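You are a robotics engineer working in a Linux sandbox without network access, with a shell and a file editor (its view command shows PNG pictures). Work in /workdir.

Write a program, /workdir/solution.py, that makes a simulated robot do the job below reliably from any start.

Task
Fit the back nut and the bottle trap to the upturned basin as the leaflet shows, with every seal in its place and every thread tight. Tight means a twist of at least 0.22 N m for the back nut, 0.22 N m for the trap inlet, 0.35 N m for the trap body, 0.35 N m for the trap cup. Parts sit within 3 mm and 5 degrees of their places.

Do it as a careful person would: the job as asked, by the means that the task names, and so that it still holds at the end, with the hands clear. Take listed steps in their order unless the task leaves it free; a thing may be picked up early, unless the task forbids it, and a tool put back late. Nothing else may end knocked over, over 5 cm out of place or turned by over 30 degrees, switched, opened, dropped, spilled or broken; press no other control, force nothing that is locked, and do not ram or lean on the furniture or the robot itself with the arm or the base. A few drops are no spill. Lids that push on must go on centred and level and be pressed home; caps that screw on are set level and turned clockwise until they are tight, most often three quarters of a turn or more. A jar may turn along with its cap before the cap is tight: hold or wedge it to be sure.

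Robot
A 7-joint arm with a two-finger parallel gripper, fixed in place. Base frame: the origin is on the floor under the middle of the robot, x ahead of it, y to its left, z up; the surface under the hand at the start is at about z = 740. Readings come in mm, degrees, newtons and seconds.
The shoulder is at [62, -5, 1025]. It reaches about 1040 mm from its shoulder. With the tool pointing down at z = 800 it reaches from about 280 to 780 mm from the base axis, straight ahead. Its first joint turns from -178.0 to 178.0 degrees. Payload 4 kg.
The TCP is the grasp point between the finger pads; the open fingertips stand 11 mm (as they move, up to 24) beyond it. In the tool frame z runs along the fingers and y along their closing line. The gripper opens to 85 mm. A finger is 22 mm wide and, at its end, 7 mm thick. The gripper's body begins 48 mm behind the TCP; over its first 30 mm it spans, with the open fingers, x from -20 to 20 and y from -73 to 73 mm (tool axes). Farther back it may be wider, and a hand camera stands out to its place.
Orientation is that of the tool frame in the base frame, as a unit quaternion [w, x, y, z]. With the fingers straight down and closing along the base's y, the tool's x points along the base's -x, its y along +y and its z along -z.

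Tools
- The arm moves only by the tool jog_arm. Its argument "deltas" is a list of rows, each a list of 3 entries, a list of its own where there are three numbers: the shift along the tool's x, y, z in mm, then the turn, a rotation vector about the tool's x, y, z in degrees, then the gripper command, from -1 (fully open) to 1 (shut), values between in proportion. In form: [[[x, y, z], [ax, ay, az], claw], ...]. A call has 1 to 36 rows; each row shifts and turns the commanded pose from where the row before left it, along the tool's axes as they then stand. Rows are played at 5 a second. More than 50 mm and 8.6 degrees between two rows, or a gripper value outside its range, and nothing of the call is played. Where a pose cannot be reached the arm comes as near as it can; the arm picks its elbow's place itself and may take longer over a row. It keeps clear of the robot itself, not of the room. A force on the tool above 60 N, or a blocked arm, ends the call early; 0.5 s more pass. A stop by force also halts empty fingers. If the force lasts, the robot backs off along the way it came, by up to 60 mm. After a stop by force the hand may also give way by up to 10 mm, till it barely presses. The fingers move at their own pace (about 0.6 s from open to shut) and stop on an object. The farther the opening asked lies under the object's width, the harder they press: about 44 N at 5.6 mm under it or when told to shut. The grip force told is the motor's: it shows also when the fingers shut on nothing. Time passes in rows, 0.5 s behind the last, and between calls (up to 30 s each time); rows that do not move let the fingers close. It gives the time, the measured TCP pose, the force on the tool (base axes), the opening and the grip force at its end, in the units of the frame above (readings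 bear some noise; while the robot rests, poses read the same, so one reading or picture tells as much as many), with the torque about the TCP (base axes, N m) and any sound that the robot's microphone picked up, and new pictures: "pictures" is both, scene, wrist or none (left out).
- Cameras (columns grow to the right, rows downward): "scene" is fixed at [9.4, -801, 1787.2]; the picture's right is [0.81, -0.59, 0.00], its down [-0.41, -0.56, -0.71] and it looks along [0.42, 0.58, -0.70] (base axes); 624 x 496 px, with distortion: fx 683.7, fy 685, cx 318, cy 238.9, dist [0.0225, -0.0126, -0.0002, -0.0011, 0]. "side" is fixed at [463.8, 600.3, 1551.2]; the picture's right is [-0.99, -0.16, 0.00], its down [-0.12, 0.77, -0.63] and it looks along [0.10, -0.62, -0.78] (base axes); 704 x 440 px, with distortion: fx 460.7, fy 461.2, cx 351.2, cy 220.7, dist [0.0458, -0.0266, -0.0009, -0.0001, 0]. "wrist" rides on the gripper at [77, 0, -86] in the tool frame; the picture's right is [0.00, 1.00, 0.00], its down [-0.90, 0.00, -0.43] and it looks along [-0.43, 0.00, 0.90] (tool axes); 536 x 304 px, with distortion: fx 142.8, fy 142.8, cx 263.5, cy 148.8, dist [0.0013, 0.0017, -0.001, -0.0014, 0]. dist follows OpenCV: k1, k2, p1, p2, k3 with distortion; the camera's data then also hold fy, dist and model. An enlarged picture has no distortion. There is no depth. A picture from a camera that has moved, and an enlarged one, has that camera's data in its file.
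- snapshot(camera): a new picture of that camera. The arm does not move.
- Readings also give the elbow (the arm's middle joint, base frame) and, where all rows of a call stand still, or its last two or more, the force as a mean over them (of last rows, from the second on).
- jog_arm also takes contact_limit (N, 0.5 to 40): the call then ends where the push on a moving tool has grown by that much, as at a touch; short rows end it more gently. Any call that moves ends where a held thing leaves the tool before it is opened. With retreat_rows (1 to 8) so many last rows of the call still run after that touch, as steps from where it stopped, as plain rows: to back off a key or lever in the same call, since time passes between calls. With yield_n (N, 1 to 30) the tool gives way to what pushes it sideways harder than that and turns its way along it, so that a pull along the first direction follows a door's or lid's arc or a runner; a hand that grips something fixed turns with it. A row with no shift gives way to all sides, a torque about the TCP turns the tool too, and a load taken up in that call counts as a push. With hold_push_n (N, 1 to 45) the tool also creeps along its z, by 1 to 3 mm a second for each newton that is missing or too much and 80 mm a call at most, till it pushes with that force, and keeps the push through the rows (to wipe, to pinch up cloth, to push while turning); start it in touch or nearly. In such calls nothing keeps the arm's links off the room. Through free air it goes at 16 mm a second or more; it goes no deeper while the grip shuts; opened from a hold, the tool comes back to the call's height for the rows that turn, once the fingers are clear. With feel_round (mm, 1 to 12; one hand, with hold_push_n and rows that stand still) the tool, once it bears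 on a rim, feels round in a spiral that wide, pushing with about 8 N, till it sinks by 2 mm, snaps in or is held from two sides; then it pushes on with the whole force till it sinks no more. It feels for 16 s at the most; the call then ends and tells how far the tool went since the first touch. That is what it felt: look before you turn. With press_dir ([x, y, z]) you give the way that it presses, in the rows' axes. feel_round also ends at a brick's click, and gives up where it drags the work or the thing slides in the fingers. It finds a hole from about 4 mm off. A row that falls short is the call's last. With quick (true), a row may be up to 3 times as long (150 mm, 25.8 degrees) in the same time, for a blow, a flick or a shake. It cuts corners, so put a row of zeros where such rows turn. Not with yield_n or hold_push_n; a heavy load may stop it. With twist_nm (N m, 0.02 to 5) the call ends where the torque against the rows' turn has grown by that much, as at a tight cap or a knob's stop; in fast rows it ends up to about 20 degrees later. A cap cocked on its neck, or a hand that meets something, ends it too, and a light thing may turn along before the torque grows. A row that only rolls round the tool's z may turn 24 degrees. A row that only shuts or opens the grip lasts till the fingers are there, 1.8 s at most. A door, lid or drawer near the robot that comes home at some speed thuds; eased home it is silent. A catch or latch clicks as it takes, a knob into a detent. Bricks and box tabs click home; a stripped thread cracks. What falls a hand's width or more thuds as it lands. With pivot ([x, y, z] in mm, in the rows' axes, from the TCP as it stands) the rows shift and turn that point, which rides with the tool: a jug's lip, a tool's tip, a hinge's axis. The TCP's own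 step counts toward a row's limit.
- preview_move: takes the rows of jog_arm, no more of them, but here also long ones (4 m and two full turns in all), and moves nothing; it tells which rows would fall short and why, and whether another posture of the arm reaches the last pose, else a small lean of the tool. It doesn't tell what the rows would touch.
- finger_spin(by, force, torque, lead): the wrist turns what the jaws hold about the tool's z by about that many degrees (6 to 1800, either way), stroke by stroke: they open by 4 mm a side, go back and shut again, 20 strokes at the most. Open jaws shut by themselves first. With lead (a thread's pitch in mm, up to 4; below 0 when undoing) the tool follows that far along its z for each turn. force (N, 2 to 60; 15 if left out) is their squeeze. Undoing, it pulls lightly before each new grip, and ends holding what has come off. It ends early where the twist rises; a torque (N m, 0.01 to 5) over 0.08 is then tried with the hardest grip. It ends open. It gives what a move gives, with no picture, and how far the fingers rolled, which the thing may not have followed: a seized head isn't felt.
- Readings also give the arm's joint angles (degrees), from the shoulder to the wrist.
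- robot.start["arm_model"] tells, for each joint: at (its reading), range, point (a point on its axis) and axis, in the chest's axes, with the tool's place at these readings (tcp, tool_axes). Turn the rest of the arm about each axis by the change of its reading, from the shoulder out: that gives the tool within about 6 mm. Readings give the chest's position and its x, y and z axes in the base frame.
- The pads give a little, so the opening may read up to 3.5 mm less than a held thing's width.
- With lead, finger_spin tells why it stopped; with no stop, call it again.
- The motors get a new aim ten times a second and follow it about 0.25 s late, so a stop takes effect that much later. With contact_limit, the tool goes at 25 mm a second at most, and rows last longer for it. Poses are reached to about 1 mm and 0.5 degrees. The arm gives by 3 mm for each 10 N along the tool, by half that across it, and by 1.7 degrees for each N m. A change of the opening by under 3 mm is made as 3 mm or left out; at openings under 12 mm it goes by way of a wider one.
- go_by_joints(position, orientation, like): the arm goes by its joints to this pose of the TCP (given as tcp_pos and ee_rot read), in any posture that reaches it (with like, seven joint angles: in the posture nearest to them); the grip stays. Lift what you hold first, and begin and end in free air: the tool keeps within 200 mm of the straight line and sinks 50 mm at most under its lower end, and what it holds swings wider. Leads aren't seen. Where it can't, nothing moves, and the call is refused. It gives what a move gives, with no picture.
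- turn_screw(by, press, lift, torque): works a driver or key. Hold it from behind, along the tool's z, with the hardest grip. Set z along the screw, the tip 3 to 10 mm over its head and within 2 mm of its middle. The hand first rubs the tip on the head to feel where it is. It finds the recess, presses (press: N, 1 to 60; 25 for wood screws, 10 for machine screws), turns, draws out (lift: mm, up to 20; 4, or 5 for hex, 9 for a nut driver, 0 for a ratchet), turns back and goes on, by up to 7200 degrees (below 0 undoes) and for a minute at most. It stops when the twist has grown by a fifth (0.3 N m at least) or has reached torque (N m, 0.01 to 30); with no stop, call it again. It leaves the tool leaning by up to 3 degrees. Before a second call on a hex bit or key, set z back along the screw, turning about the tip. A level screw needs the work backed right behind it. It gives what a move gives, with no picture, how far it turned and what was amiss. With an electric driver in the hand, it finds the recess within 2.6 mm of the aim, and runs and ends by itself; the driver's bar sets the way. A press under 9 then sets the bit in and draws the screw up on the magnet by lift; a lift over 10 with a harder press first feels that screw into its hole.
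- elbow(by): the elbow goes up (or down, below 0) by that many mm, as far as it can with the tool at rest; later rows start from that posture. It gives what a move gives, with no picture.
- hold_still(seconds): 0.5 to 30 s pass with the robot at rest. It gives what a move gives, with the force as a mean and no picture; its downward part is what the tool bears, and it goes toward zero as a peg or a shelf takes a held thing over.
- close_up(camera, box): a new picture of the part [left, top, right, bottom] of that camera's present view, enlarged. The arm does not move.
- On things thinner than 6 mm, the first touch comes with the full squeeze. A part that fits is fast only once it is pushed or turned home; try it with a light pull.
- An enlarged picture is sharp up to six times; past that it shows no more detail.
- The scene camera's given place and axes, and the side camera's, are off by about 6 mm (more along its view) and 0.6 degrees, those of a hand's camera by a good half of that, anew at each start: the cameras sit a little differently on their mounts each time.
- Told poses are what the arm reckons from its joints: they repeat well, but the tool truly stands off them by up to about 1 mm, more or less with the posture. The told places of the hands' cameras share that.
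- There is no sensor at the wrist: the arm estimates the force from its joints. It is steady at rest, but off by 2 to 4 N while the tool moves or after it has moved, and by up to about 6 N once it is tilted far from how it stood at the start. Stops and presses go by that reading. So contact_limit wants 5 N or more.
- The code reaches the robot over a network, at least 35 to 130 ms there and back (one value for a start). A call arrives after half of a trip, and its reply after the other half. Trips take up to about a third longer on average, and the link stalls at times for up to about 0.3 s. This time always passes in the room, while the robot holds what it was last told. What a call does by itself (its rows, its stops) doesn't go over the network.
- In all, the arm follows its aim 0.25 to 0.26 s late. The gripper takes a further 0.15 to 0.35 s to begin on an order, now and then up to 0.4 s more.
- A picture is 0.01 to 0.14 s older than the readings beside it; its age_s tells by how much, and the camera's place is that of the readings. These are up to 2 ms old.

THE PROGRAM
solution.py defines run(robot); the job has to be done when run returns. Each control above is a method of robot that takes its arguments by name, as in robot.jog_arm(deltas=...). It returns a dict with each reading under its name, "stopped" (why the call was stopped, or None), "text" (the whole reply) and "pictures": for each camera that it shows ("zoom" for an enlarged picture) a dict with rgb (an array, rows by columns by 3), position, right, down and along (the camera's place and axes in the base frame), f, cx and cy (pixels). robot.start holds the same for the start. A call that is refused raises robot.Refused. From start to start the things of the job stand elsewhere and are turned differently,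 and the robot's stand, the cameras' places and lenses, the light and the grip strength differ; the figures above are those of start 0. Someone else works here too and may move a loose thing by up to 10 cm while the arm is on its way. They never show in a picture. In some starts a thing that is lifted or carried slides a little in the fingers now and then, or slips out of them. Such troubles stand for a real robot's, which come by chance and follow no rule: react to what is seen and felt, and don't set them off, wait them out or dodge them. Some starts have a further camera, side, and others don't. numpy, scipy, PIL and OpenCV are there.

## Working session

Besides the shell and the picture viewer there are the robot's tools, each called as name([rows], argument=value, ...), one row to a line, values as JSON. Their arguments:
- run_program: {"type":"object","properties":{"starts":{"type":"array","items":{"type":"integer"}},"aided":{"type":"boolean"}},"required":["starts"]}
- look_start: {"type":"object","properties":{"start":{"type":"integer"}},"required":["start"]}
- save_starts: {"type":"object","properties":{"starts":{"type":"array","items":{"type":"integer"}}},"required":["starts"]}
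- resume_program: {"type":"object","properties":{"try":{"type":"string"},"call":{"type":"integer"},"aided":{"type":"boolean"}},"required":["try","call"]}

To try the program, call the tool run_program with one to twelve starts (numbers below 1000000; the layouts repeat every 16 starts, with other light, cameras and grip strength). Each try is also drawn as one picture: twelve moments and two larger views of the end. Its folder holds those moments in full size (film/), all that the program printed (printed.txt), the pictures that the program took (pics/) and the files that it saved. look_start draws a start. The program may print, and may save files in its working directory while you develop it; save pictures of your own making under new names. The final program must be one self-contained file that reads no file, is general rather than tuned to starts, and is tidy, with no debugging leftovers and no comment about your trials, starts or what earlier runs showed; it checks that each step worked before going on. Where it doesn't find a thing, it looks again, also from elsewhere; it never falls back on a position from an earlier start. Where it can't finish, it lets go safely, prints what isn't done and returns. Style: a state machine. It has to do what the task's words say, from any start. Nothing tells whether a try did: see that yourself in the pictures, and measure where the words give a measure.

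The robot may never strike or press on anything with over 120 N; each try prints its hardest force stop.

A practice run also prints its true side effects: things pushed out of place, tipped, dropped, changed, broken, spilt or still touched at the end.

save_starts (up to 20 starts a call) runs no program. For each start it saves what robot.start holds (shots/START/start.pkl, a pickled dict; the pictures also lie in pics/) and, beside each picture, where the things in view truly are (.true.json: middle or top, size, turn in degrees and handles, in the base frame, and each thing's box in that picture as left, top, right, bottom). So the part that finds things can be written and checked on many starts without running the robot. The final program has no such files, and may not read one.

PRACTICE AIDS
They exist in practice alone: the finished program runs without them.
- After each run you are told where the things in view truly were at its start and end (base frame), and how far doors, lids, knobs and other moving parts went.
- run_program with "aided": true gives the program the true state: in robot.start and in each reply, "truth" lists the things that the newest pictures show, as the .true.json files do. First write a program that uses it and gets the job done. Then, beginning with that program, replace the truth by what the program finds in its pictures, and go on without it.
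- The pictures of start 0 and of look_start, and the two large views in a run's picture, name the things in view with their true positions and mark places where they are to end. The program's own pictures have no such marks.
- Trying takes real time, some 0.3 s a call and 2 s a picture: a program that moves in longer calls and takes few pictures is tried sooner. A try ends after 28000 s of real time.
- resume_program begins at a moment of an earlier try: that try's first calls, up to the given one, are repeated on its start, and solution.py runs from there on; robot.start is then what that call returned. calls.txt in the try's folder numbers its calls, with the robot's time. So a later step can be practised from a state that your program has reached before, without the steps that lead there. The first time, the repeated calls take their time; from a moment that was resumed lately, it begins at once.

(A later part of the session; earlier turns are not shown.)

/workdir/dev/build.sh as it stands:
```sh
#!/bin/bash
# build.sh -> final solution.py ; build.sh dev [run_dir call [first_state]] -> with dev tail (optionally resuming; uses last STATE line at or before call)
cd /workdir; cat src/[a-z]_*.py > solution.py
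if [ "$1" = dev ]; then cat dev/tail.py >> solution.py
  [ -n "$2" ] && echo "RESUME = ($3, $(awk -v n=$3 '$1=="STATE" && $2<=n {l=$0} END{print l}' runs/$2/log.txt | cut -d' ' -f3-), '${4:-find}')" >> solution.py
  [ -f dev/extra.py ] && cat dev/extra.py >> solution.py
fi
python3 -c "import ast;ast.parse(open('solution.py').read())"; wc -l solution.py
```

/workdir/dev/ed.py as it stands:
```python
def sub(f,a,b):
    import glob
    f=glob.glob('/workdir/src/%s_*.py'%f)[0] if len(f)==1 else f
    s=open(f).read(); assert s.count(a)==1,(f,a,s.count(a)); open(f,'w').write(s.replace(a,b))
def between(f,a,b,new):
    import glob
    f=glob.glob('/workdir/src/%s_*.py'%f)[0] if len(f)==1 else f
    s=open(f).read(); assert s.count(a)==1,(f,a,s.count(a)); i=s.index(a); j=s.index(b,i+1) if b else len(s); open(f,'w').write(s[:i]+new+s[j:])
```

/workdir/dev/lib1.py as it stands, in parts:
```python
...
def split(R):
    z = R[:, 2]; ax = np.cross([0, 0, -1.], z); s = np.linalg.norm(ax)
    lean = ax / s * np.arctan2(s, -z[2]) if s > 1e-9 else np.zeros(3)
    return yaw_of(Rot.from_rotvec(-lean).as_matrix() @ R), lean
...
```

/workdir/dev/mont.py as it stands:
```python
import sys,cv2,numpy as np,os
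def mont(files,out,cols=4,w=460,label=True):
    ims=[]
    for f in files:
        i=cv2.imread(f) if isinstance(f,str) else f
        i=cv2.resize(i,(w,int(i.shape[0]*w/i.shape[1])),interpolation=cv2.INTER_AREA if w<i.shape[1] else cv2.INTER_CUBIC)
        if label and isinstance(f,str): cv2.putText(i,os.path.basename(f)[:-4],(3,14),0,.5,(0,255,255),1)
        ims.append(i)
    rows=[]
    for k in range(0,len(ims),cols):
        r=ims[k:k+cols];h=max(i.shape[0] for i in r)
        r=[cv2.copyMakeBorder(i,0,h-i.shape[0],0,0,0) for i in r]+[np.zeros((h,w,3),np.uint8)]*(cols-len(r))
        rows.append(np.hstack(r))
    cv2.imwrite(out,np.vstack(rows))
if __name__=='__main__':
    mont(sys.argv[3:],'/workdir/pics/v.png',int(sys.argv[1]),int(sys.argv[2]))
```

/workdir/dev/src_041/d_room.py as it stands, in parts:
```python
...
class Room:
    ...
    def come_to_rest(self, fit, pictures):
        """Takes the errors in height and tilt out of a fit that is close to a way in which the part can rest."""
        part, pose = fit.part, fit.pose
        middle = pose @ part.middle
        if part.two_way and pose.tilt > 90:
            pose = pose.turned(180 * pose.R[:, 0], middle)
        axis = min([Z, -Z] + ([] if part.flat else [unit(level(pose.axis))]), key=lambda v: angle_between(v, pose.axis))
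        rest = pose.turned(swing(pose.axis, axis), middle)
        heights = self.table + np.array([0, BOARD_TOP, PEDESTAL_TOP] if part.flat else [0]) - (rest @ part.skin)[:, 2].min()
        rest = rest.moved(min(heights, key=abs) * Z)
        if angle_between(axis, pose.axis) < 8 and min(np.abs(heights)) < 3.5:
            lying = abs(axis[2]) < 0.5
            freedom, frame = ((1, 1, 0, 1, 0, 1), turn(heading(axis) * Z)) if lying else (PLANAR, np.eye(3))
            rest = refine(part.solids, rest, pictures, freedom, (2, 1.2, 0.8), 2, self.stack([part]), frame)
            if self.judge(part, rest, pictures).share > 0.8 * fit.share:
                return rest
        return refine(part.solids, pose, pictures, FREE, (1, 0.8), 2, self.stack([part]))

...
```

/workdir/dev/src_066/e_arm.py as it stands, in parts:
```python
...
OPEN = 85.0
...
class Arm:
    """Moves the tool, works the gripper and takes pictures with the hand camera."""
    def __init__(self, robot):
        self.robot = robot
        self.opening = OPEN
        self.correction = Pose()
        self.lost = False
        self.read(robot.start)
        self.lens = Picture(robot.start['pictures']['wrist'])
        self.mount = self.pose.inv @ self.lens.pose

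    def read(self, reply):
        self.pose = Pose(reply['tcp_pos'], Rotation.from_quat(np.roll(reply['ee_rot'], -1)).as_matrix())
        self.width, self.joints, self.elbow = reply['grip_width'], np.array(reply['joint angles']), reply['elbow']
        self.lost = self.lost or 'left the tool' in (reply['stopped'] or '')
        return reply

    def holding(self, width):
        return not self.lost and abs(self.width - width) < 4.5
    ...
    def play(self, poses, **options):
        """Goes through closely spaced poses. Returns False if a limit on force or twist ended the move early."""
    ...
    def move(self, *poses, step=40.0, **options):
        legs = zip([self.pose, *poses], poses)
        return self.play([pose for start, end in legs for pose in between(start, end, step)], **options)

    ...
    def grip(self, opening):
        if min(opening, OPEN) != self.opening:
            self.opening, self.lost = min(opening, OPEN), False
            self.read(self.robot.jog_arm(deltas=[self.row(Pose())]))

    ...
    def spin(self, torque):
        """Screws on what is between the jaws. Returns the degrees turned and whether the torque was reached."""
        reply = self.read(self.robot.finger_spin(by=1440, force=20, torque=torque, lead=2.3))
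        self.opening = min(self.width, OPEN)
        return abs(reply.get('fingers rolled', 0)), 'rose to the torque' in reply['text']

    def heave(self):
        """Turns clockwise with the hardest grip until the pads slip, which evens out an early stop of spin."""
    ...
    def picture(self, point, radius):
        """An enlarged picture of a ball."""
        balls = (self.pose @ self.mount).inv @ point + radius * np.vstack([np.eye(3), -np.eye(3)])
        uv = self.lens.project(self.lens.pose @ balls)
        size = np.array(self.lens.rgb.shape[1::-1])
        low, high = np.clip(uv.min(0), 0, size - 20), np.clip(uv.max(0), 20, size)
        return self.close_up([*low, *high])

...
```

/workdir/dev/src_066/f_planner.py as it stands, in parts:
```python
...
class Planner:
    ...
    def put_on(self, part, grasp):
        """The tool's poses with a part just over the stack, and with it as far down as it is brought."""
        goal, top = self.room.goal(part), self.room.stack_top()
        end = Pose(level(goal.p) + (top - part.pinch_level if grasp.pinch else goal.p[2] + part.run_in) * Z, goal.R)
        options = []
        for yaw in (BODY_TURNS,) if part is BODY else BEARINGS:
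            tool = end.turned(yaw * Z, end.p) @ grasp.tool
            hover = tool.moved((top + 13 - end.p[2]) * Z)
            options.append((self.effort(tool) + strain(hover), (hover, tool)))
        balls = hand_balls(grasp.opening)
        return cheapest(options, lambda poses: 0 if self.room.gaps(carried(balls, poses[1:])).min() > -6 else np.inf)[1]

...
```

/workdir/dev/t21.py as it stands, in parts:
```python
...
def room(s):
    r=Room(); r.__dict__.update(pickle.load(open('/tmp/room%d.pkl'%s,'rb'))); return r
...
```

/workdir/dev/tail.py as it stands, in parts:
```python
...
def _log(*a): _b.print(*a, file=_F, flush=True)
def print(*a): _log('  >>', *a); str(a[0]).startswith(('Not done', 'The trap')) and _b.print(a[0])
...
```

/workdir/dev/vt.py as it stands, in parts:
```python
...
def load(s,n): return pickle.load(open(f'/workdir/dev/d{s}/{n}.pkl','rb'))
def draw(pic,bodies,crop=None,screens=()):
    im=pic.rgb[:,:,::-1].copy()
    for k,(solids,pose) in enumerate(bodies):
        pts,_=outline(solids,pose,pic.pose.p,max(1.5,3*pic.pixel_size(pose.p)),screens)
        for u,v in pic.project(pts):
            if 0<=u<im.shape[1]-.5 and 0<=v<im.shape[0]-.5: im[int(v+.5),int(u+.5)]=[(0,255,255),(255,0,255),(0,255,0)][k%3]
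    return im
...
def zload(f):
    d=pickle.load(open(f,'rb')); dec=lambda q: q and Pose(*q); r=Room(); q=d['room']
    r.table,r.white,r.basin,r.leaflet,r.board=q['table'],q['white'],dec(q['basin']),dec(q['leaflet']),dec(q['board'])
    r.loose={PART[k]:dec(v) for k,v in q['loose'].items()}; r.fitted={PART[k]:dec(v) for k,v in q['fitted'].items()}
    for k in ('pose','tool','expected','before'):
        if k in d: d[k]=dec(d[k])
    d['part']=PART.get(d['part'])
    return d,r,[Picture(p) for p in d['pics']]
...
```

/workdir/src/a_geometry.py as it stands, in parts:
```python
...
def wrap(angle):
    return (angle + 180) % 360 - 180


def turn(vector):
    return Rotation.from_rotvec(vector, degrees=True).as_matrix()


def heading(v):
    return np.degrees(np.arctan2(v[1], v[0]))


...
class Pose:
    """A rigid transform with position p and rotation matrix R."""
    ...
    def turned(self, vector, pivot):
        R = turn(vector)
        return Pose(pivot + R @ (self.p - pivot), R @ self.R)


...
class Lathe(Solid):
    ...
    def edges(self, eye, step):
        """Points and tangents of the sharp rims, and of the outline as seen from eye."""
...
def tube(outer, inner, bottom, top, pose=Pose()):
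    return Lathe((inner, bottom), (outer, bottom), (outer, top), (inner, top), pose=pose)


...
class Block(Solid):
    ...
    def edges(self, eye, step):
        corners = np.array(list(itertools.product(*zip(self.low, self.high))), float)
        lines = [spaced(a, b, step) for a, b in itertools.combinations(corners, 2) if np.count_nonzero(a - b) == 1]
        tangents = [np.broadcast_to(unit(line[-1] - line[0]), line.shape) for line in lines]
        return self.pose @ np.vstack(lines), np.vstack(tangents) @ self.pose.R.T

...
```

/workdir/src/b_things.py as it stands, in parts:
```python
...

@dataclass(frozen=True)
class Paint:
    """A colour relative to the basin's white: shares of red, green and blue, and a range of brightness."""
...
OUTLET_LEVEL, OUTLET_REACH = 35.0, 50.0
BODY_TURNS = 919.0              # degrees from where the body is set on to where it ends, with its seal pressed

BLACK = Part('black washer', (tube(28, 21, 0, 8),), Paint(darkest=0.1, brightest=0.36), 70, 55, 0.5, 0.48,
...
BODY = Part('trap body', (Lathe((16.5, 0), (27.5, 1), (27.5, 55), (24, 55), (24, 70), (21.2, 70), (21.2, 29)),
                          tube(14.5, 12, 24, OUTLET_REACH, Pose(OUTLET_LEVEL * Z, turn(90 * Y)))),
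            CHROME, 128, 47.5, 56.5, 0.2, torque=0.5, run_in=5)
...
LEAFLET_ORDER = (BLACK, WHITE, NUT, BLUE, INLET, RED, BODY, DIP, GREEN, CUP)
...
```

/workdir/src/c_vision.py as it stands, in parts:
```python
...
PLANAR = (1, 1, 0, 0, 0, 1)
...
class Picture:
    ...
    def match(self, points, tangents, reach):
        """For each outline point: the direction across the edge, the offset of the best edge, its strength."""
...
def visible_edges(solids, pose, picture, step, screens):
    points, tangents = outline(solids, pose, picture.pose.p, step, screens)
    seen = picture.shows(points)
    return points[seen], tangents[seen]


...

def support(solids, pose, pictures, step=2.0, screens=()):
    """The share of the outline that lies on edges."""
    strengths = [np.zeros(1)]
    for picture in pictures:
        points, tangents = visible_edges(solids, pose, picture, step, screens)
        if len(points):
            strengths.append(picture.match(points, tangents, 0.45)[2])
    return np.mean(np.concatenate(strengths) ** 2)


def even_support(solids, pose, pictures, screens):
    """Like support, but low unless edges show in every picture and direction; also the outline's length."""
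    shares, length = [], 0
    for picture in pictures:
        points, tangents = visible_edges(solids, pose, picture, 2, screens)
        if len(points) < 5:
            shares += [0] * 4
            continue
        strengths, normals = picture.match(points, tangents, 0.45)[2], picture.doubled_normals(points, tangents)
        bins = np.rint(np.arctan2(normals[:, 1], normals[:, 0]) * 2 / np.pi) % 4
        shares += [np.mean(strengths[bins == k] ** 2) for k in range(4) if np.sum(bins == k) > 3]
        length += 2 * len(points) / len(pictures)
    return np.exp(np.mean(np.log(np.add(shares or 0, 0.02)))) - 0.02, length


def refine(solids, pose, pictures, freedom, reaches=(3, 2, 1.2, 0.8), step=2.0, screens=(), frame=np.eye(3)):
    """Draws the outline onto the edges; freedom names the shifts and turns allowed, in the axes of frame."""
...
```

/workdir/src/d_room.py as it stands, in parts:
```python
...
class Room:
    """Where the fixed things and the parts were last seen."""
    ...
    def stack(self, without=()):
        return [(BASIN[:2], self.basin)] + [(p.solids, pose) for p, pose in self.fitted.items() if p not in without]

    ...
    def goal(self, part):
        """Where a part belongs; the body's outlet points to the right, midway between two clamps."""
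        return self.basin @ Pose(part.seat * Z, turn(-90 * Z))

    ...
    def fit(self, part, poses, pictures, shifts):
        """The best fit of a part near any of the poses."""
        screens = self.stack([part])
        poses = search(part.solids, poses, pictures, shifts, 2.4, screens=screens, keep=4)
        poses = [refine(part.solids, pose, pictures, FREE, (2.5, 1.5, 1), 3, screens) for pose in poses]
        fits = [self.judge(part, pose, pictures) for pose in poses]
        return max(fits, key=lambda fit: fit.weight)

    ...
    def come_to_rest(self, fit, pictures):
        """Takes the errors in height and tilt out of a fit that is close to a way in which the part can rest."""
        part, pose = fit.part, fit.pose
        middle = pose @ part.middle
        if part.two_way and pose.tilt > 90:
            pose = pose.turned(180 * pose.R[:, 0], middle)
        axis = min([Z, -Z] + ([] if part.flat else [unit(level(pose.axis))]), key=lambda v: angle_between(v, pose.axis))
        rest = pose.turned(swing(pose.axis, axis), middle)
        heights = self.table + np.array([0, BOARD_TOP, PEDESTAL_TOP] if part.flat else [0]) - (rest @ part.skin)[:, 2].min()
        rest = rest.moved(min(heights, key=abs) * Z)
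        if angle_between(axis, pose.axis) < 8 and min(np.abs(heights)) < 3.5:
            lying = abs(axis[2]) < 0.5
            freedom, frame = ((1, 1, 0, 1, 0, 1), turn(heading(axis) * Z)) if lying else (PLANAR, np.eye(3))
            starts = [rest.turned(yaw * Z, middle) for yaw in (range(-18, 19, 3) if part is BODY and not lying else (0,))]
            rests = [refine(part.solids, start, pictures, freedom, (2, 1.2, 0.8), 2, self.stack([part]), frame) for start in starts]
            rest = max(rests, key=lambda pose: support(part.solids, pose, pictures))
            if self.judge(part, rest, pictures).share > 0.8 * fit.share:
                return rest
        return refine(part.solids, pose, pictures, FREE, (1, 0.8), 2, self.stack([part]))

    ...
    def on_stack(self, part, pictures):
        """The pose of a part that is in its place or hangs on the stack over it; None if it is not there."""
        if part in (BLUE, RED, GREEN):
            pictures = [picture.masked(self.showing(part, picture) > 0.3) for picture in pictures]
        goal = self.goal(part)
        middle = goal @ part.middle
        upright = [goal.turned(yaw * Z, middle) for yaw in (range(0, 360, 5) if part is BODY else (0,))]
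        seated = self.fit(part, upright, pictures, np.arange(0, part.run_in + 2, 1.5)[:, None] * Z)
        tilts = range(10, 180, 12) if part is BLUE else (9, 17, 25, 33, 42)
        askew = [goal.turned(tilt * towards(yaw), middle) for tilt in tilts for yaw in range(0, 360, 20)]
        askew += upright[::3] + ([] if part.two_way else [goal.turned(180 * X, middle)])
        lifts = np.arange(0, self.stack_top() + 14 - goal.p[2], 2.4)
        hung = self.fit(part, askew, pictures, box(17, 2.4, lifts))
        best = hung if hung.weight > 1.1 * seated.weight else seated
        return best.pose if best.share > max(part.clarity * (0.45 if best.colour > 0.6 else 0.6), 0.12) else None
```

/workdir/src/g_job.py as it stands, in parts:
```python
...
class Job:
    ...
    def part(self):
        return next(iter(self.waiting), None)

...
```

```bash
cd /workdir; cat > dev/t41.py <<'E'
import pickle,glob,sys,re,numpy as np
w=lambda a:(a+180)%360-180
H=lambda R:np.degrees(np.arctan2(R[1,0],R[0,0]))
for pat in sys.argv[1:]:
 for run in sorted(glob.glob('/workdir/runs/%s*'%pat)):
  o=run.split('/')[-1]
  for k in ('rec_body','con_body','hand_body','chk_body'):
    f=sorted(glob.glob(run+'/z*%s.pkl'%k))
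    if not f: continue
    d=pickle.load(open(f[-1],'rb')); t=d['truth']['trap body']['yaw']
    if d['pose'] is None: continue
    o+='  %s %+.1f'%(k[:3],w(H(d['pose'][1])-t))
    if k=='hand_body': o+=' (est %.1f; outlet-cam %.0f)'%(w(H(d['pose'][1])-180),w(H(d['pose'][1])-H(d['tool'][1])))
  print(o,' basin %.1f'%H(d['room']['basin'][1]),'leaflet %.1f'%H(d['room']['leaflet'][1]))
E
python3 dev/t41.py 043 066 072
```

```text
043_start11  rec -1.6  con -1.6  han -1.6 (est -74.6; outlet-cam -165)  chk +0.7  basin 0.2 leaflet -2.7
043_start14  rec -1.7  con -1.7  han -1.2 (est -75.2; outlet-cam -165)  chk +1.7  basin -0.2 leaflet -3.7
043_start15  rec -1.6  con -1.6  han -0.6 (est -74.6; outlet-cam 180)  chk +1.3  basin 0.2 leaflet -2.2
043_start5  rec -0.7  con -0.7  han -1.0 (est -75.0; outlet-cam -30)  chk +1.1  basin -0.0 leaflet -0.2
043_start6  rec -1.7  con -1.7  han -0.7 (est -74.7; outlet-cam -15)  chk +2.2  basin 0.2 leaflet -0.3
043_start8  rec +1.1  con +1.1  han +1.1 (est -74.9; outlet-cam 180)  chk +1.6  basin 0.0 leaflet -1.5
066_start108  rec +0.9  con +0.9  han -0.2 (est -75.2; outlet-cam -150)  chk +1.4  basin -0.1 leaflet 3.7
066_start109  rec -1.1  con -1.1  han -1.8 (est -74.8; outlet-cam -165)  chk +1.5  basin -0.1 leaflet -3.4
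066_start110  rec -0.9  con -0.9  han -1.8 (est -74.8; outlet-cam -165)  chk +1.5  basin -0.0 leaflet -3.9
066_start111  rec -1.4  con -1.4  han -0.3 (est -74.3; outlet-cam -30)  chk +1.8  basin 0.3 leaflet -1.9
066_start112  rec -1.7  con -1.7  han -1.0 (est -75.0; outlet-cam 165)  chk +1.4  basin 0.0 leaflet -6.9
066_start113  rec +1.5  con +1.5  han +1.9 (est -75.1; outlet-cam -45)  chk -1.1  basin 0.0 leaflet 5.7
066_start114  rec -0.7  con -0.7  han -0.4 (est -74.4; outlet-cam -45)  chk -1.4  basin 0.4 leaflet -4.5
066_start115  rec -1.0  con -1.0  han -1.1 (est -75.1; outlet-cam -15)  chk -1.2  basin 0.1 leaflet 2.4
072_start116  rec +1.0  con +1.0  han +1.4 (est -70.6; outlet-cam -135)  chk +2.7  basin 0.3 leaflet 1.8
072_start117  rec -1.6  con -1.6  han -1.4 (est -71.4; outlet-cam -165)  chk -0.9  basin -0.2 leaflet -0.0
072_start118  rec +2.0  con +2.0  han +1.5 (est -70.5; outlet-cam -45)  chk +1.4  basin 0.1 leaflet -0.2
072_start119  rec +0.9  con +0.9  han +0.9 (est -71.1; outlet-cam -150)  chk +1.4  basin -0.0 leaflet 1.5
072_start120  rec +1.9  con +1.9  han +5.2 (est -70.8; outlet-cam -165)  chk +1.5  basin -0.1 leaflet -1.6
072_start121  rec +0.5  con +0.5  han +1.3 (est -70.7; outlet-cam -30)  chk -0.8  basin 0.3 leaflet -3.7
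072_start122  rec -2.1  con -2.1  han -2.7 (est -70.7; outlet-cam 135)  chk -0.1  basin 0.3 leaflet -2.4
072_start123  rec +1.6  con +1.6  han +1.9 (est -71.1; outlet-cam -135)  chk +0.2  basin -0.0 leaflet -2.8
072_start124  rec +0.8  con +0.8  han +1.3 (est -70.7; outlet-cam -150)  chk -1.6  basin 0.2 leaflet 3.9
072_start125  rec -1.2  con -1.2  han -2.0 (est -71.0; outlet-cam -165)  chk -0.9  basin -0.1 leaflet -3.4
072_start126  rec -1.5  con -1.5  han -1.4 (est -71.4; outlet-cam -165)  chk +0.6  basin -0.3 leaflet -3.7
072_start127  rec +1.4  con +1.4  han +1.2 (est -70.8; outlet-cam -15)  chk +1.9  basin 0.2 leaflet -2.1
```

```bash
cd /workdir; cat > /tmp/t.py <<'E'
exec(open('/workdir/dev/vt.py').read())
D=[]
for run in sorted(glob.glob('runs/072*'))[:10]:
    for k in ('rec_body','chk_body'):
        d,R,pics=zload(sorted(glob.glob(run+'/z*%s.pkl'%k))[-1]); p=d['pose']
        D.append((Pose(p.p,turn(d['truth']['trap body']['yaw']*Z)),pics))
def score(outer,inner,reach,lev,which):
    s=[]
    sol=(tube(outer,inner,24,reach,Pose(lev*Z,turn(90*Y))),)
    for pose,pics in D: s.append(support(sol,pose,pics,2,[(BODY.solids[:1],pose)]))
    return np.mean(s)
b=[14.5,12,50,35]
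for it in range(2):
  for i,vals in ((0,np.arange(12.5,17.1,.5)),(1,np.arange(9.5,14.1,.5)),(2,np.arange(47,53.1,1)),(3,np.arange(32,38.1,1))):
    r=[score(*(b[:i]+[v]+b[i+1:]),i) for v in vals]; b[i]=vals[int(np.argmax(r))]; print(i,dict(zip(vals.tolist(),np.round(r,2).tolist())),flush=True)
print(b)
sol=(BODY.solids[0],tube(b[0],b[1],24,b[2],Pose(b[3]*Z,turn(90*Y))))
mont([draw(p,[(sol,pose)]) for pose,pics in D[:2] for p in pics],'/workdir/pics/v.png',3,560)
E
python3 /tmp/t.py
```

```text
0 {12.5: 0.2, 13.0: 0.24, 13.5: 0.26, 14.0: 0.26, 14.5: 0.26, 15.0: 0.26, 15.5: 0.26, 16.0: 0.22, 16.5: 0.17, 17.0: 0.14}
1 {9.5: 0.23, 10.0: 0.23, 10.5: 0.24, 11.0: 0.24, 11.5: 0.25, 12.0: 0.26, 12.5: 0.27, 13.0: 0.27, 13.5: 0.26, 14.0: 0.23}
2 {47.0: 0.11, 48.0: 0.12, 49.0: 0.19, 50.0: 0.27, 51.0: 0.21, 52.0: 0.13, 53.0: 0.12}
3 {32.0: 0.21, 33.0: 0.24, 34.0: 0.27, 35.0: 0.27, 36.0: 0.25, 37.0: 0.21, 38.0: 0.18}
0 {12.5: 0.19, 13.0: 0.22, 13.5: 0.25, 14.0: 0.26, 14.5: 0.26, 15.0: 0.27, 15.5: 0.27, 16.0: 0.23, 16.5: 0.18, 17.0: 0.15}
1 {9.5: 0.23, 10.0: 0.23, 10.5: 0.24, 11.0: 0.24, 11.5: 0.25, 12.0: 0.26, 12.5: 0.27, 13.0: 0.27, 13.5: 0.26, 14.0: 0.23}
2 {47.0: 0.11, 48.0: 0.12, 49.0: 0.19, 50.0: 0.27, 51.0: 0.21, 52.0: 0.13, 53.0: 0.12}
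3 {32.0: 0.21, 33.0: 0.24, 34.0: 0.27, 35.0: 0.27, 36.0: 0.25, 37.0: 0.21, 38.0: 0.18}
[np.float64(15.0), np.float64(12.5), np.float64(50.0), np.float64(35.0)]src:139: RuntimeWarning: divide by zero encountered in divide
src:139: RuntimeWarning: divide by zero encountered in scalar divide
src:139: RuntimeWarning: invalid value encountered in scalar divide
src:126: RuntimeWarning: divide by zero encountered in divide
src:128: RuntimeWarning: invalid value encountered in multiply
```

View /workdir/pics/v.png

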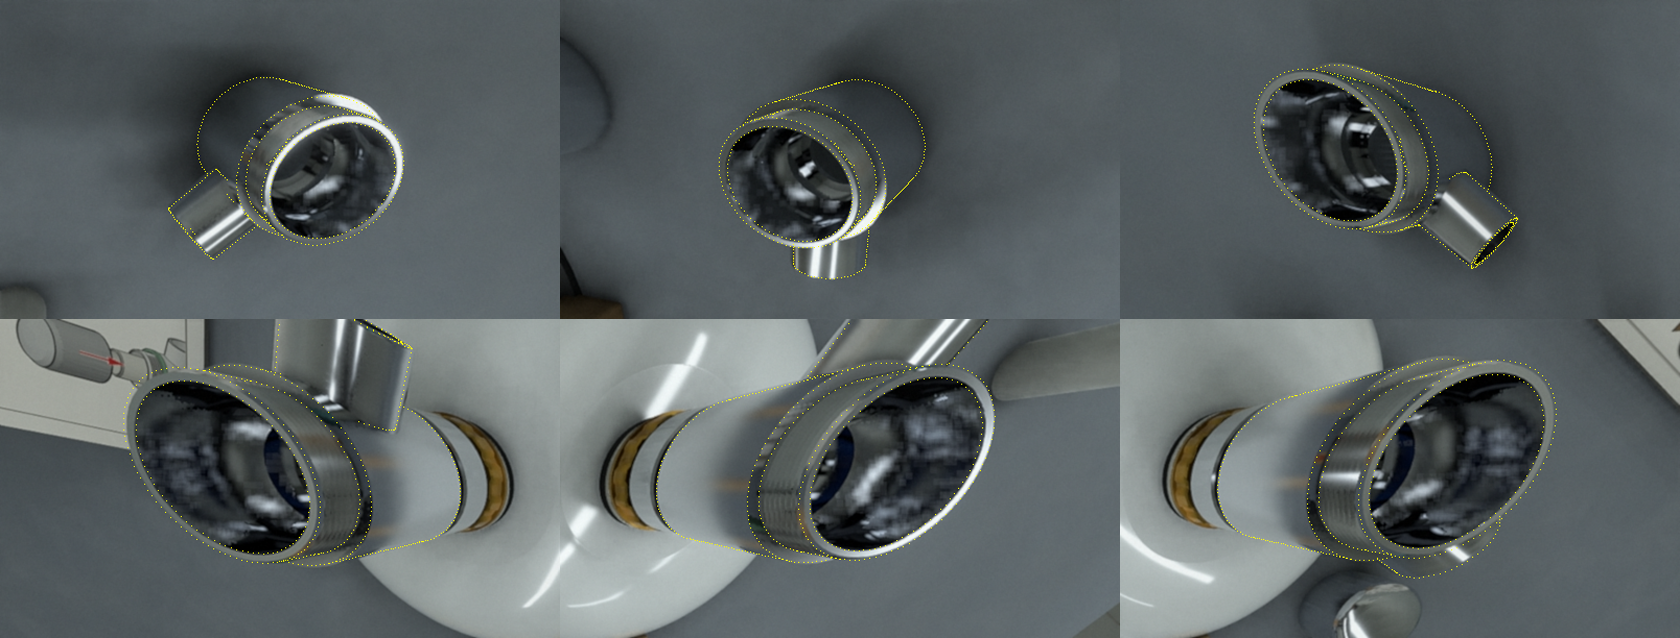

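```bash
cd /workdir; cat > /tmp/t.py <<'E'
exec(open('/workdir/dev/vt.py').read())
D=[]
for run in sorted(glob.glob('runs/072*')+glob.glob('runs/066*'))[int(sys.argv[1])::2]:
    d,R,pics=zload(sorted(glob.glob(run+'/z*rec_body.pkl'))[-1]); D.append((d['pose'],d['truth']['trap body']['yaw'],pics))
for outer,inner,lev in ((14.5,12,35),(15,13,35),(15,13,34.5),(14,12,35)):
    sol=(BODY.solids[0],tube(outer,inner,24,50,Pose(lev*Z,turn(90*Y)))); o=[];o2=[]
    for pose,t,pics in D:
        q=refine(sol,pose,pics,PLANAR,(2,1.2,.8),2); o.append(wrap(heading(q.R[:,0])-t))
        ys=np.arange(-6,6.1,.75); s=np.array([support(sol[1:],q.turned(y*Z,q.p),pics,2,[(sol[:1],q)]) for y in ys]); w=np.maximum(s-.6*s.max(),0)
        o2.append(o[-1]+w@ys/w.sum())
    print(outer,inner,lev,np.round(o,1),'%.2f'%np.std(o),np.round(o2,1),'%.2f'%np.std(o2),flush=True)
E
export OMP_NUM_THREADS=1 OPENBLAS_NUM_THREADS=1; python3 /tmp/t.py 0 & python3 /tmp/t.py 1; wait
```

```text
14.5 12 35 [-1.2 -1.2  1.4 -1.  -1.2  0.7  0.5  1.5 -1.3  1.4] 1.19 [ 0.1 -0.3  0.   0.2 -0.9 -0.3 -0.4  1.2 -0.3  0.4] 0.54
14.5 12 35 [ 0.9 -0.9 -0.4 -0.7  0.9  1.6  2.  -1.8  0.7 -1.5] 1.24 [-0.5 -0.4 -0.4  0.1  0.6  0.1  2.2 -0.6 -0.1 -0.9] 0.82
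15 13 35 [-0.9 -1.7  1.   0.1 -0.2  0.7 -0.2  1.8 -1.4  0.6] 1.05 [ 0.1 -0.4 -0.3  0.4 -0.6 -0.2 -0.3  1.2 -0.6  0.3] 0.52
15 13 35 [ 1.2 -1.1 -0.5 -1.1  1.3  1.3  2.6 -1.7  1.  -1.6] 1.43 [-0.3 -0.3 -0.4 -0.3  0.5  0.   2.8 -0.6  0.2 -1. ] 1.01
15 13 34.5 [-0.9 -1.6  0.8  0.2 -0.4  0.5  0.   1.6 -1.3  0.7] 0.96 [ 0.1 -0.4 -0.3  0.3 -0.6 -0.2 -0.4  1.1 -0.6  0.3] 0.51
15 13 34.5 [ 1.  -0.9  0.1 -1.1  1.   0.9  2.3 -1.3  0.7 -1.6] 1.19 [-0.4 -0.3 -0.5 -0.3  0.4  0.   2.6 -0.6  0.  -0.8] 0.94
14 12 35 [-0.9 -0.5  0.8 -0.8 -1.5  0.4  0.6  1.  -0.9  1.6] 0.95 [-0.  -0.1  0.3  0.3 -1.1 -0.7 -0.5  1.  -0.2  0.5] 0.57
14 12 35 [-0.1 -0.4 -0.5  0.2  0.7  1.5  1.2 -1.4 -0.3 -0.4] 0.83 [-0.6 -0.5 -0.4  0.4  0.1  0.3  2.9 -0.7 -0.3 -0.6] 1.01
```

```bash
cd /workdir; grep -n "TIGHTEN body\|CHECK body" runs/072_start11[68]/log.txt; cat > /tmp/e.py <<'E'
exec(open('/workdir/dev/ed.py').read())
sub('b','tube(14.5, 12, 24,','tube(14.7, 12.5, 24,')
sub('d','''            starts = [rest.turned(yaw * Z, middle) for yaw in (range(-18, 19, 3) if part is BODY and not lying else (0,))]
            rests = [refine(part.solids, start, pictures, freedom, (2, 1.2, 0.8), 2, self.stack([part]), frame) for start in starts]
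            rest = max(rests, key=lambda pose: support(part.solids, pose, pictures))
''','''            rest = refine(part.solids, rest, pictures, freedom, (2, 1.2, 0.8), 2, self.stack([part]), frame)
            if part is BODY and not lying:
                rest = aim_outlet(rest, pictures)
''')
sub('d','''@dataclass
class Fit:''','''def aim_outlet(pose, pictures):
    """Turns a standing body about its axis to the middle of the angles at which its outlet fits best."""
    for yaws in (np.arange(-21, 22, 1.5), np.arange(-5, 5.1, 0.5)):
        shares = np.array([support(BODY.solids[1:], pose.turned(yaw * Z, pose.p), pictures, 2, [(BODY.solids[:1], pose)])
                           for yaw in yaws])
        weights = np.maximum(shares - (0.9 if len(yaws) > 21 else 0.6) * shares.max(), 1e-6)
        pose = pose.turned(np.average(yaws, weights=weights) * Z, pose.p)
    return pose


@dataclass
class Fit:''')
E
python3 /tmp/e.py; cat > dev/extra.py <<'E'
def _hv(self):
    S=_S[0]; job=_S[1]; part=job.part
    def T(tag):
        self.picture(job.room.goal(BODY).p+30*Z,70); _log('   T',tag,[S.truth[n]['yaw'] for n in ('back nut','trap inlet','trap body','trap cup')])
    T('before'); start=self.pose
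    for tw in (0.4,0.55,0.7,0.85,1.0,1.4):
        self.grip(0); m0=self.robot.hold_still(seconds=0.5)['moment'][2]; y0=heading(self.pose.R[:,0])
        ok=self.play([self.pose.turned(-a*Z,self.pose.p) for a in range(2,31,2)],twist_nm=tw)
        r=self.robot.hold_still(seconds=0.5)
        _log('   H',tw,'ran out' if ok else 'stopped','turned %.1f'%wrap(y0-heading(self.pose.R[:,0])),'m %.2f -> %.2f'%(m0,r['moment'][2]),'g%.0f w%.1f'%(r['grip_force'],r['grip_width']))
        self.grip(part.grip_width+14); self.move(start); T('after')
Arm.heave=_hv
E
dev/build.sh dev 072_start116 $(grep "TIGHTEN body" runs/072_start116/log.txt | sed 's/#\([0-9]*\).*/\1/') tighten
```

```text
runs/072_start116/log.txt:157:#429 t1151 TIGHTEN body w64.1 tries1 g0
runs/072_start116/log.txt:160:#442 t1254 CHECK body w61.6 tries1 g0
runs/072_start118/log.txt:133:#377 t963 TIGHTEN body w64.0 tries1 g0
runs/072_start118/log.txt:135:#389 t1057 CHECK body w61.9 tries1 g0
1857 solution.py
```

resume_program(try="072_start116", call=429, aided=true)

```text
start 116: the program ran to its end; ended at 1756 s after 249 calls; force stops 0; side effects: none; picture: runs/073_start116/film.png
truly, at the start (base frame, mm): thick black washer middle [492.0, 147.0, 764.0], turned -100.0 degrees; white washer middle [597.0, 230.0, 762.0], turned -100.0 degrees; blue seal middle [678.0, 33.0, 745.0], turned 85.0 degrees; red seal middle [509.0, 246.0, 762.0], turned -100.0 degrees; dip tube middle [419.0, -333.0, 770.0], turned -128.0 degrees; green seal middle [669.0, 117.0, 762.0], turned -100.0 degrees; back nut middle [724.0, 262.0, 755.0], turned 134.0 degrees; trap inlet middle [449.0, -252.0, 763.0], turned -152.0 degrees; trap body middle [517.0, -445.0, 767.0], turned -163.0 degrees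; trap cup middle [613.0, -337.0, 764.0], turned 76.0 degrees
truly, at the end (base frame, mm): thick black washer middle [619.0, -149.0, 814.0], turned -98.0 degrees; white washer middle [618.0, -149.0, 820.0], turned -104.0 degrees; blue seal middle [618.0, -149.0, 853.0], turned 92.0 degrees; red seal middle [618.0, -150.0, 865.0], turned -138.0 degrees; dip tube middle [618.0, -150.0, 927.0], turned -103.0 degrees; green seal middle [618.0, -150.0, 925.0], turned -116.0 degrees; back nut middle [618.0, -150.0, 829.0], turned 105.0 degrees; trap inlet middle [618.0, -150.0, 866.0], turned -156.0 degrees; trap body middle [617.0, -161.0, 903.0], turned -95.0 degrees; trap cup middle [618.0, -150.0, 951.0], turned -118.0 degrees
The trap is fitted.
calls 677 clock 1756 cpu 142
```

```bash
cd /workdir; grep "   [TH] \|TIGHTEN\|finger_spin\|heard\|>>" runs/073_start116/log.txt | cut -c1-150
```

```text
#429 t1151 TIGHTEN body w64.1 tries0 g0
     ! finger_spin  ['fingers rolled: 840.0']
     ! finger_spin  ['fingers rolled: 70.0', 'stopped: the twist at the wrist rose to the torque asked for']
   T before [105.0, -154.0, -87.0, 76.0]
   H 0.4 stopped turned 1.8 m -0.46 -> -0.32 g42 w47.2
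   T after [105.0, -153.0, -87.0, 76.0]
   H 0.55 stopped turned 1.7 m -0.38 -> -0.17 g43 w47.2
   T after [105.0, -153.0, -86.0, 76.0]
   H 0.7 stopped turned 1.7 m 0.04 -> -0.37 g43 w47.2
   T after [105.0, -153.0, -86.0, 76.0]
   H 0.85 stopped turned 2.0 m 0.22 -> 0.00 g44 w47.2
   T after [105.0, -153.0, -86.0, 76.0]
   H 1.0 stopped turned 2.5 m -0.30 -> 0.36 g43 w47.2
   T after [105.0, -153.0, -87.0, 76.0]
   H 1.4 ran out turned 29.5 m -0.22 -> -0.14 g44 w47.5
   T after [105.0, -155.0, -88.0, 76.0]
#616 t1584 TIGHTEN cup w74.3 tries0 g0
     ! finger_spin  ['fingers rolled: 860.0']
     ! finger_spin  ['fingers rolled: 41.0', 'stopped: the twist at the wrist rose to the torque asked for']
   T before [105.0, -155.0, -92.0, -112.0]
   H 0.4 stopped turned 4.3 m -0.27 -> -0.32 g42 w57.6
   T after [105.0, -155.0, -92.0, -112.0]
   H 0.55 stopped turned 5.5 m 0.20 -> -0.34 g42 w57.6
   T after [105.0, -154.0, -92.0, -112.0]
   H 0.7 stopped turned 4.8 m 0.20 -> -0.09 g42 w57.6
   T after [105.0, -154.0, -92.0, -113.0]
   H 0.85 stopped turned 10.0 m -0.14 -> -0.03 g42 w57.6
   T after [105.0, -155.0, -94.0, -116.0]
   H 1.0 stopped turned 9.9 m -0.06 -> 0.34 g41 w57.6
   T after [105.0, -155.0, -94.0, -116.0]
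   H 1.4 ran out turned 29.9 m 0.19 -> -0.07 g42 w57.6
   T after [105.0, -156.0, -95.0, -118.0]
  >> The trap is fitted.
```

```bash
cd /workdir; rm dev/extra.py; cat > /tmp/e.py <<'E'
exec(open('/workdir/dev/ed.py').read())
sub('b','''BODY_TURNS = 919.0              # degrees from where the body is set on to where it ends, with its seal pressed
''','''BODY_TURNS = 911.3              # degrees from where the body is set on to where it ends,
BODY_TURNS_PER_NEWTON = 0.24    # and the further degrees by which each newton of grip presses its seal
''')
sub('f','''(BODY_TURNS,) if part is BODY''','''(BODY_TURNS + BODY_TURNS_PER_NEWTON * self.arm.strength,) if part is BODY''')
sub('e','''        self.lost = False
        self.read(robot.start)''','''        self.lost = False
        self.strength = 34.0
        self.read(robot.start)''')
sub('e','''        return reply

''','''        self.strength = reply['grip_force'] if self.opening == 0 else self.strength
        return reply

''')
sub('e','''        self.opening = min(self.width, OPEN)
''','''        self.opening = min(self.width, OPEN)
        self.play([self.pose.turned(-np.sign(self.joints[6]) * angle * Z, self.pose.p)
                   for angle in np.arange(8, abs(self.joints[6]) - 110, 8)])
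''')
between('c','def support(','def even_support','''def edge_strengths(solids, pose, pictures, step, screens):
    """For each point of the outline in each picture, how clear an edge lies under it."""
    views = [(picture, *visible_edges(solids, pose, picture, step, screens)) for picture in pictures]
    return np.concatenate([[0], *(picture.match(*edges, 0.45)[2] ** 2 for picture, *edges in views if len(edges[0]))])


def support(solids, pose, pictures, step=2.0, screens=()):
    """The share of the outline that lies on edges."""
    return edge_strengths(solids, pose, pictures, step, screens).mean()


''')
sub('d','''        return best.pose if best.share > max(part.clarity * (0.45 if best.colour > 0.6 else 0.6), 0.12) else None
''','''        least = max(part.clarity * (0.45 if best.colour > 0.6 else 0.6), 0.12, self.showing_through(best, pictures))
        return best.pose if best.share > least else None

    def showing_through(self, fit, pictures):
        """The share that is seen of those edges of the stack which a part would hide if it were there."""
        *below, top = self.stack([fit.part])
        bare = edge_strengths(*top, pictures, 2, below)
        covered = edge_strengths(*top, pictures, 2, [*below, (fit.part.solids, fit.pose)])
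        return (bare.sum() - covered.sum()) / max(len(bare) - len(covered), 30)
''')
E
python3 /tmp/e.py; cat > dev/t42.py <<'E'
exec(open('/workdir/dev/vt.py').read())
short=['black','white','nut','blue','inlet','red','body','tube','green','cup']
orig=Room.showing_through; last=[]
def st(self,fit,pics):
    r=orig(self,fit,pics); last[:]=[fit.share,r,fit.colour]; return r
Room.showing_through=st
for run in sys.argv[1:]:
    pos='';neg=''
    for k,nm in enumerate(short):
        f=sorted(glob.glob('/workdir/runs/%s/z*chk_%s.pkl'%(run,nm)))[-1]; d,R,pics=zload(f); part=LEAFLET_ORDER[k]
        R.fitted={p:R.goal(p) for p in LEAFLET_ORDER[:k]}; r=R.on_stack(part,pics); pos+=' %s %.2f/%.2f%s'%(nm,*last[:2],'' if r else ' MISSED')
        if k<9:
            R.fitted[part]=R.goal(part); r=R.on_stack(LEAFLET_ORDER[k+1],pics); neg+=' %s %.2f/%.2f%s'%(short[k+1],*last[:2],' FALSE' if r else '')
    print(run,'\n  +',pos,'\n  -',neg,flush=True)
E
export OMP_NUM_THREADS=1 OPENBLAS_NUM_THREADS=1; timeout 570 python3 dev/t42.py 072_start124 072_start116 072_start119 & timeout 570 python3 dev/t42.py 072_start123 072_start125 072_start127; wait
```

```text
072_start123 
  +  black 0.57/0.05 white 0.48/0.20 nut 0.31/0.10 blue 0.63/0.00 inlet 0.46/0.03 red 0.44/0.13 body 0.40/0.00 tube 0.58/-0.00 green 0.51/0.00 cup 0.30/0.10 
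  -  white 0.00/0.49 nut 0.14/0.40 blue 0.00/0.00 inlet 0.07/0.32 red 0.00/0.01 body 0.08/0.42 tube 0.12/0.45 green 0.00/0.00 cup 0.20/0.49
072_start124 
  +  black 0.50/0.04 white 0.45/0.19 nut 0.26/0.10 blue 0.56/0.00 inlet 0.42/0.03 red 0.35/0.09 body 0.35/0.00 tube 0.55/0.00 green 0.45/0.00 cup 0.15/0.38 MISSED 
  -  white 0.00/0.49 nut 0.12/0.44 blue 0.00/0.00 inlet 0.06/0.44 red 0.00/0.08 body 0.06/0.37 tube 0.18/0.44 green 0.00/0.00 cup 0.18/0.41
072_start125 
  +  black 0.53/0.05 white 0.47/0.15 nut 0.31/0.07 blue 0.61/0.00 inlet 0.45/0.05 red 0.38/0.07 body 0.36/0.01 tube 0.58/-0.00 green 0.48/0.00 cup 0.28/0.11 
  -  white 0.00/0.41 nut 0.11/0.46 blue 0.00/0.00 inlet 0.08/0.39 red 0.00/0.04 body 0.08/0.40 tube 0.08/0.30 green 0.00/0.00 cup 0.15/0.34
072_start116 
  +  black 0.53/0.05 white 0.49/0.24 nut 0.29/0.12 blue 0.63/0.00 inlet 0.44/0.04 red 0.42/0.05 body 0.40/0.00 tube 0.62/-0.00 green 0.52/0.00 cup 0.29/0.13 
  -  white 0.00/0.45 nut 0.14/0.42 blue 0.00/0.00 inlet 0.07/0.54 red 0.00/0.01 body 0.07/0.40 tube 0.13/0.50 green 0.00/0.00 cup 0.22/0.42
```

```bash
cd /workdir; ls; ls src dev; wc -l src/*; ls runs | tail -20; cat dev/build.sh
```

```text
dev
pics
runs
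shots
solution.py
src
start0
dev:
an.py
build.sh
cal.pkl
d0
d1
d10
d11
d12
d13
d14
d15
d2
d3
d4
d5
d6
d7
d8
d9
dg
e1.py
e10.py
e11.py
e12.py
e13.py
e14.py
e15.py
e16.py
e17.py
e2.py
e20.py
e3.py
e4.py
e5.py
e6.py
e7.py
e8.py
e9.py
ed.py
extra_black.py
extra_blue.py
extra_blue2.py
extra_blue3.py
extra_drop.py
extra_green.py
extra_green2.py
extra_green3.py
extra_scoop.py
lg
lib0.py
lib1.py
mont.py
par.sh
pk.py
rect.py
rectify.py
src_041
src_058
src_066
t1.py
t10.py
t11.py
t12.py
t13.py
t14.py
t15.py
t16.py
t17.py
t18.py
t2.py
t20.py
t21.py
t22.py
t23.py
t24.py
t25.py
t26.py
t27.py
t28.py
t29.py
t3.py
t30.py
t31.py
t32.py
t33.py
t34.py
t35.py
t36.py
t37.py
t38.py
t39.py
t40.py
t41.py
t42.py
tail.py
turns.py
vt.py

src:
a_geometry.py
b_things.py
c_vision.py
d_room.py
e_arm.py
f_planner.py
g_job.py
  198 src/a_geometry.py
  118 src/b_things.py
  186 src/c_vision.py
  297 src/d_room.py
  200 src/e_arm.py
  313 src/f_planner.py
  458 src/g_job.py
 1770 total
066_start114
066_start115
067_start110
068_start110
069_start110
070_start110
071_start110
072_start116
072_start117
072_start118
072_start119
072_start120
072_start121
072_start122
072_start123
072_start124
072_start125
072_start126
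072_start127
073_start116
#!/bin/bash
# build.sh -> final solution.py ; build.sh dev [run_dir call [first_state]] -> with dev tail (optionally resuming; uses last STATE line at or before call)
cd /workdir; cat src/[a-z]_*.py > solution.py
if [ "$1" = dev ]; then cat dev/tail.py >> solution.py
  [ -n "$2" ] && echo "RESUME = ($3, $(awk -v n=$3 '$1=="STATE" && $2<=n {l=$0} END{print l}' runs/$2/log.txt | cut -d' ' -f3-), '${4:-find}')" >> solution.py
  [ -f dev/extra.py ] && cat dev/extra.py >> solution.py
fi
python3 -c "import ast;ast.parse(open('solution.py').read())"; wc -l solution.py
```

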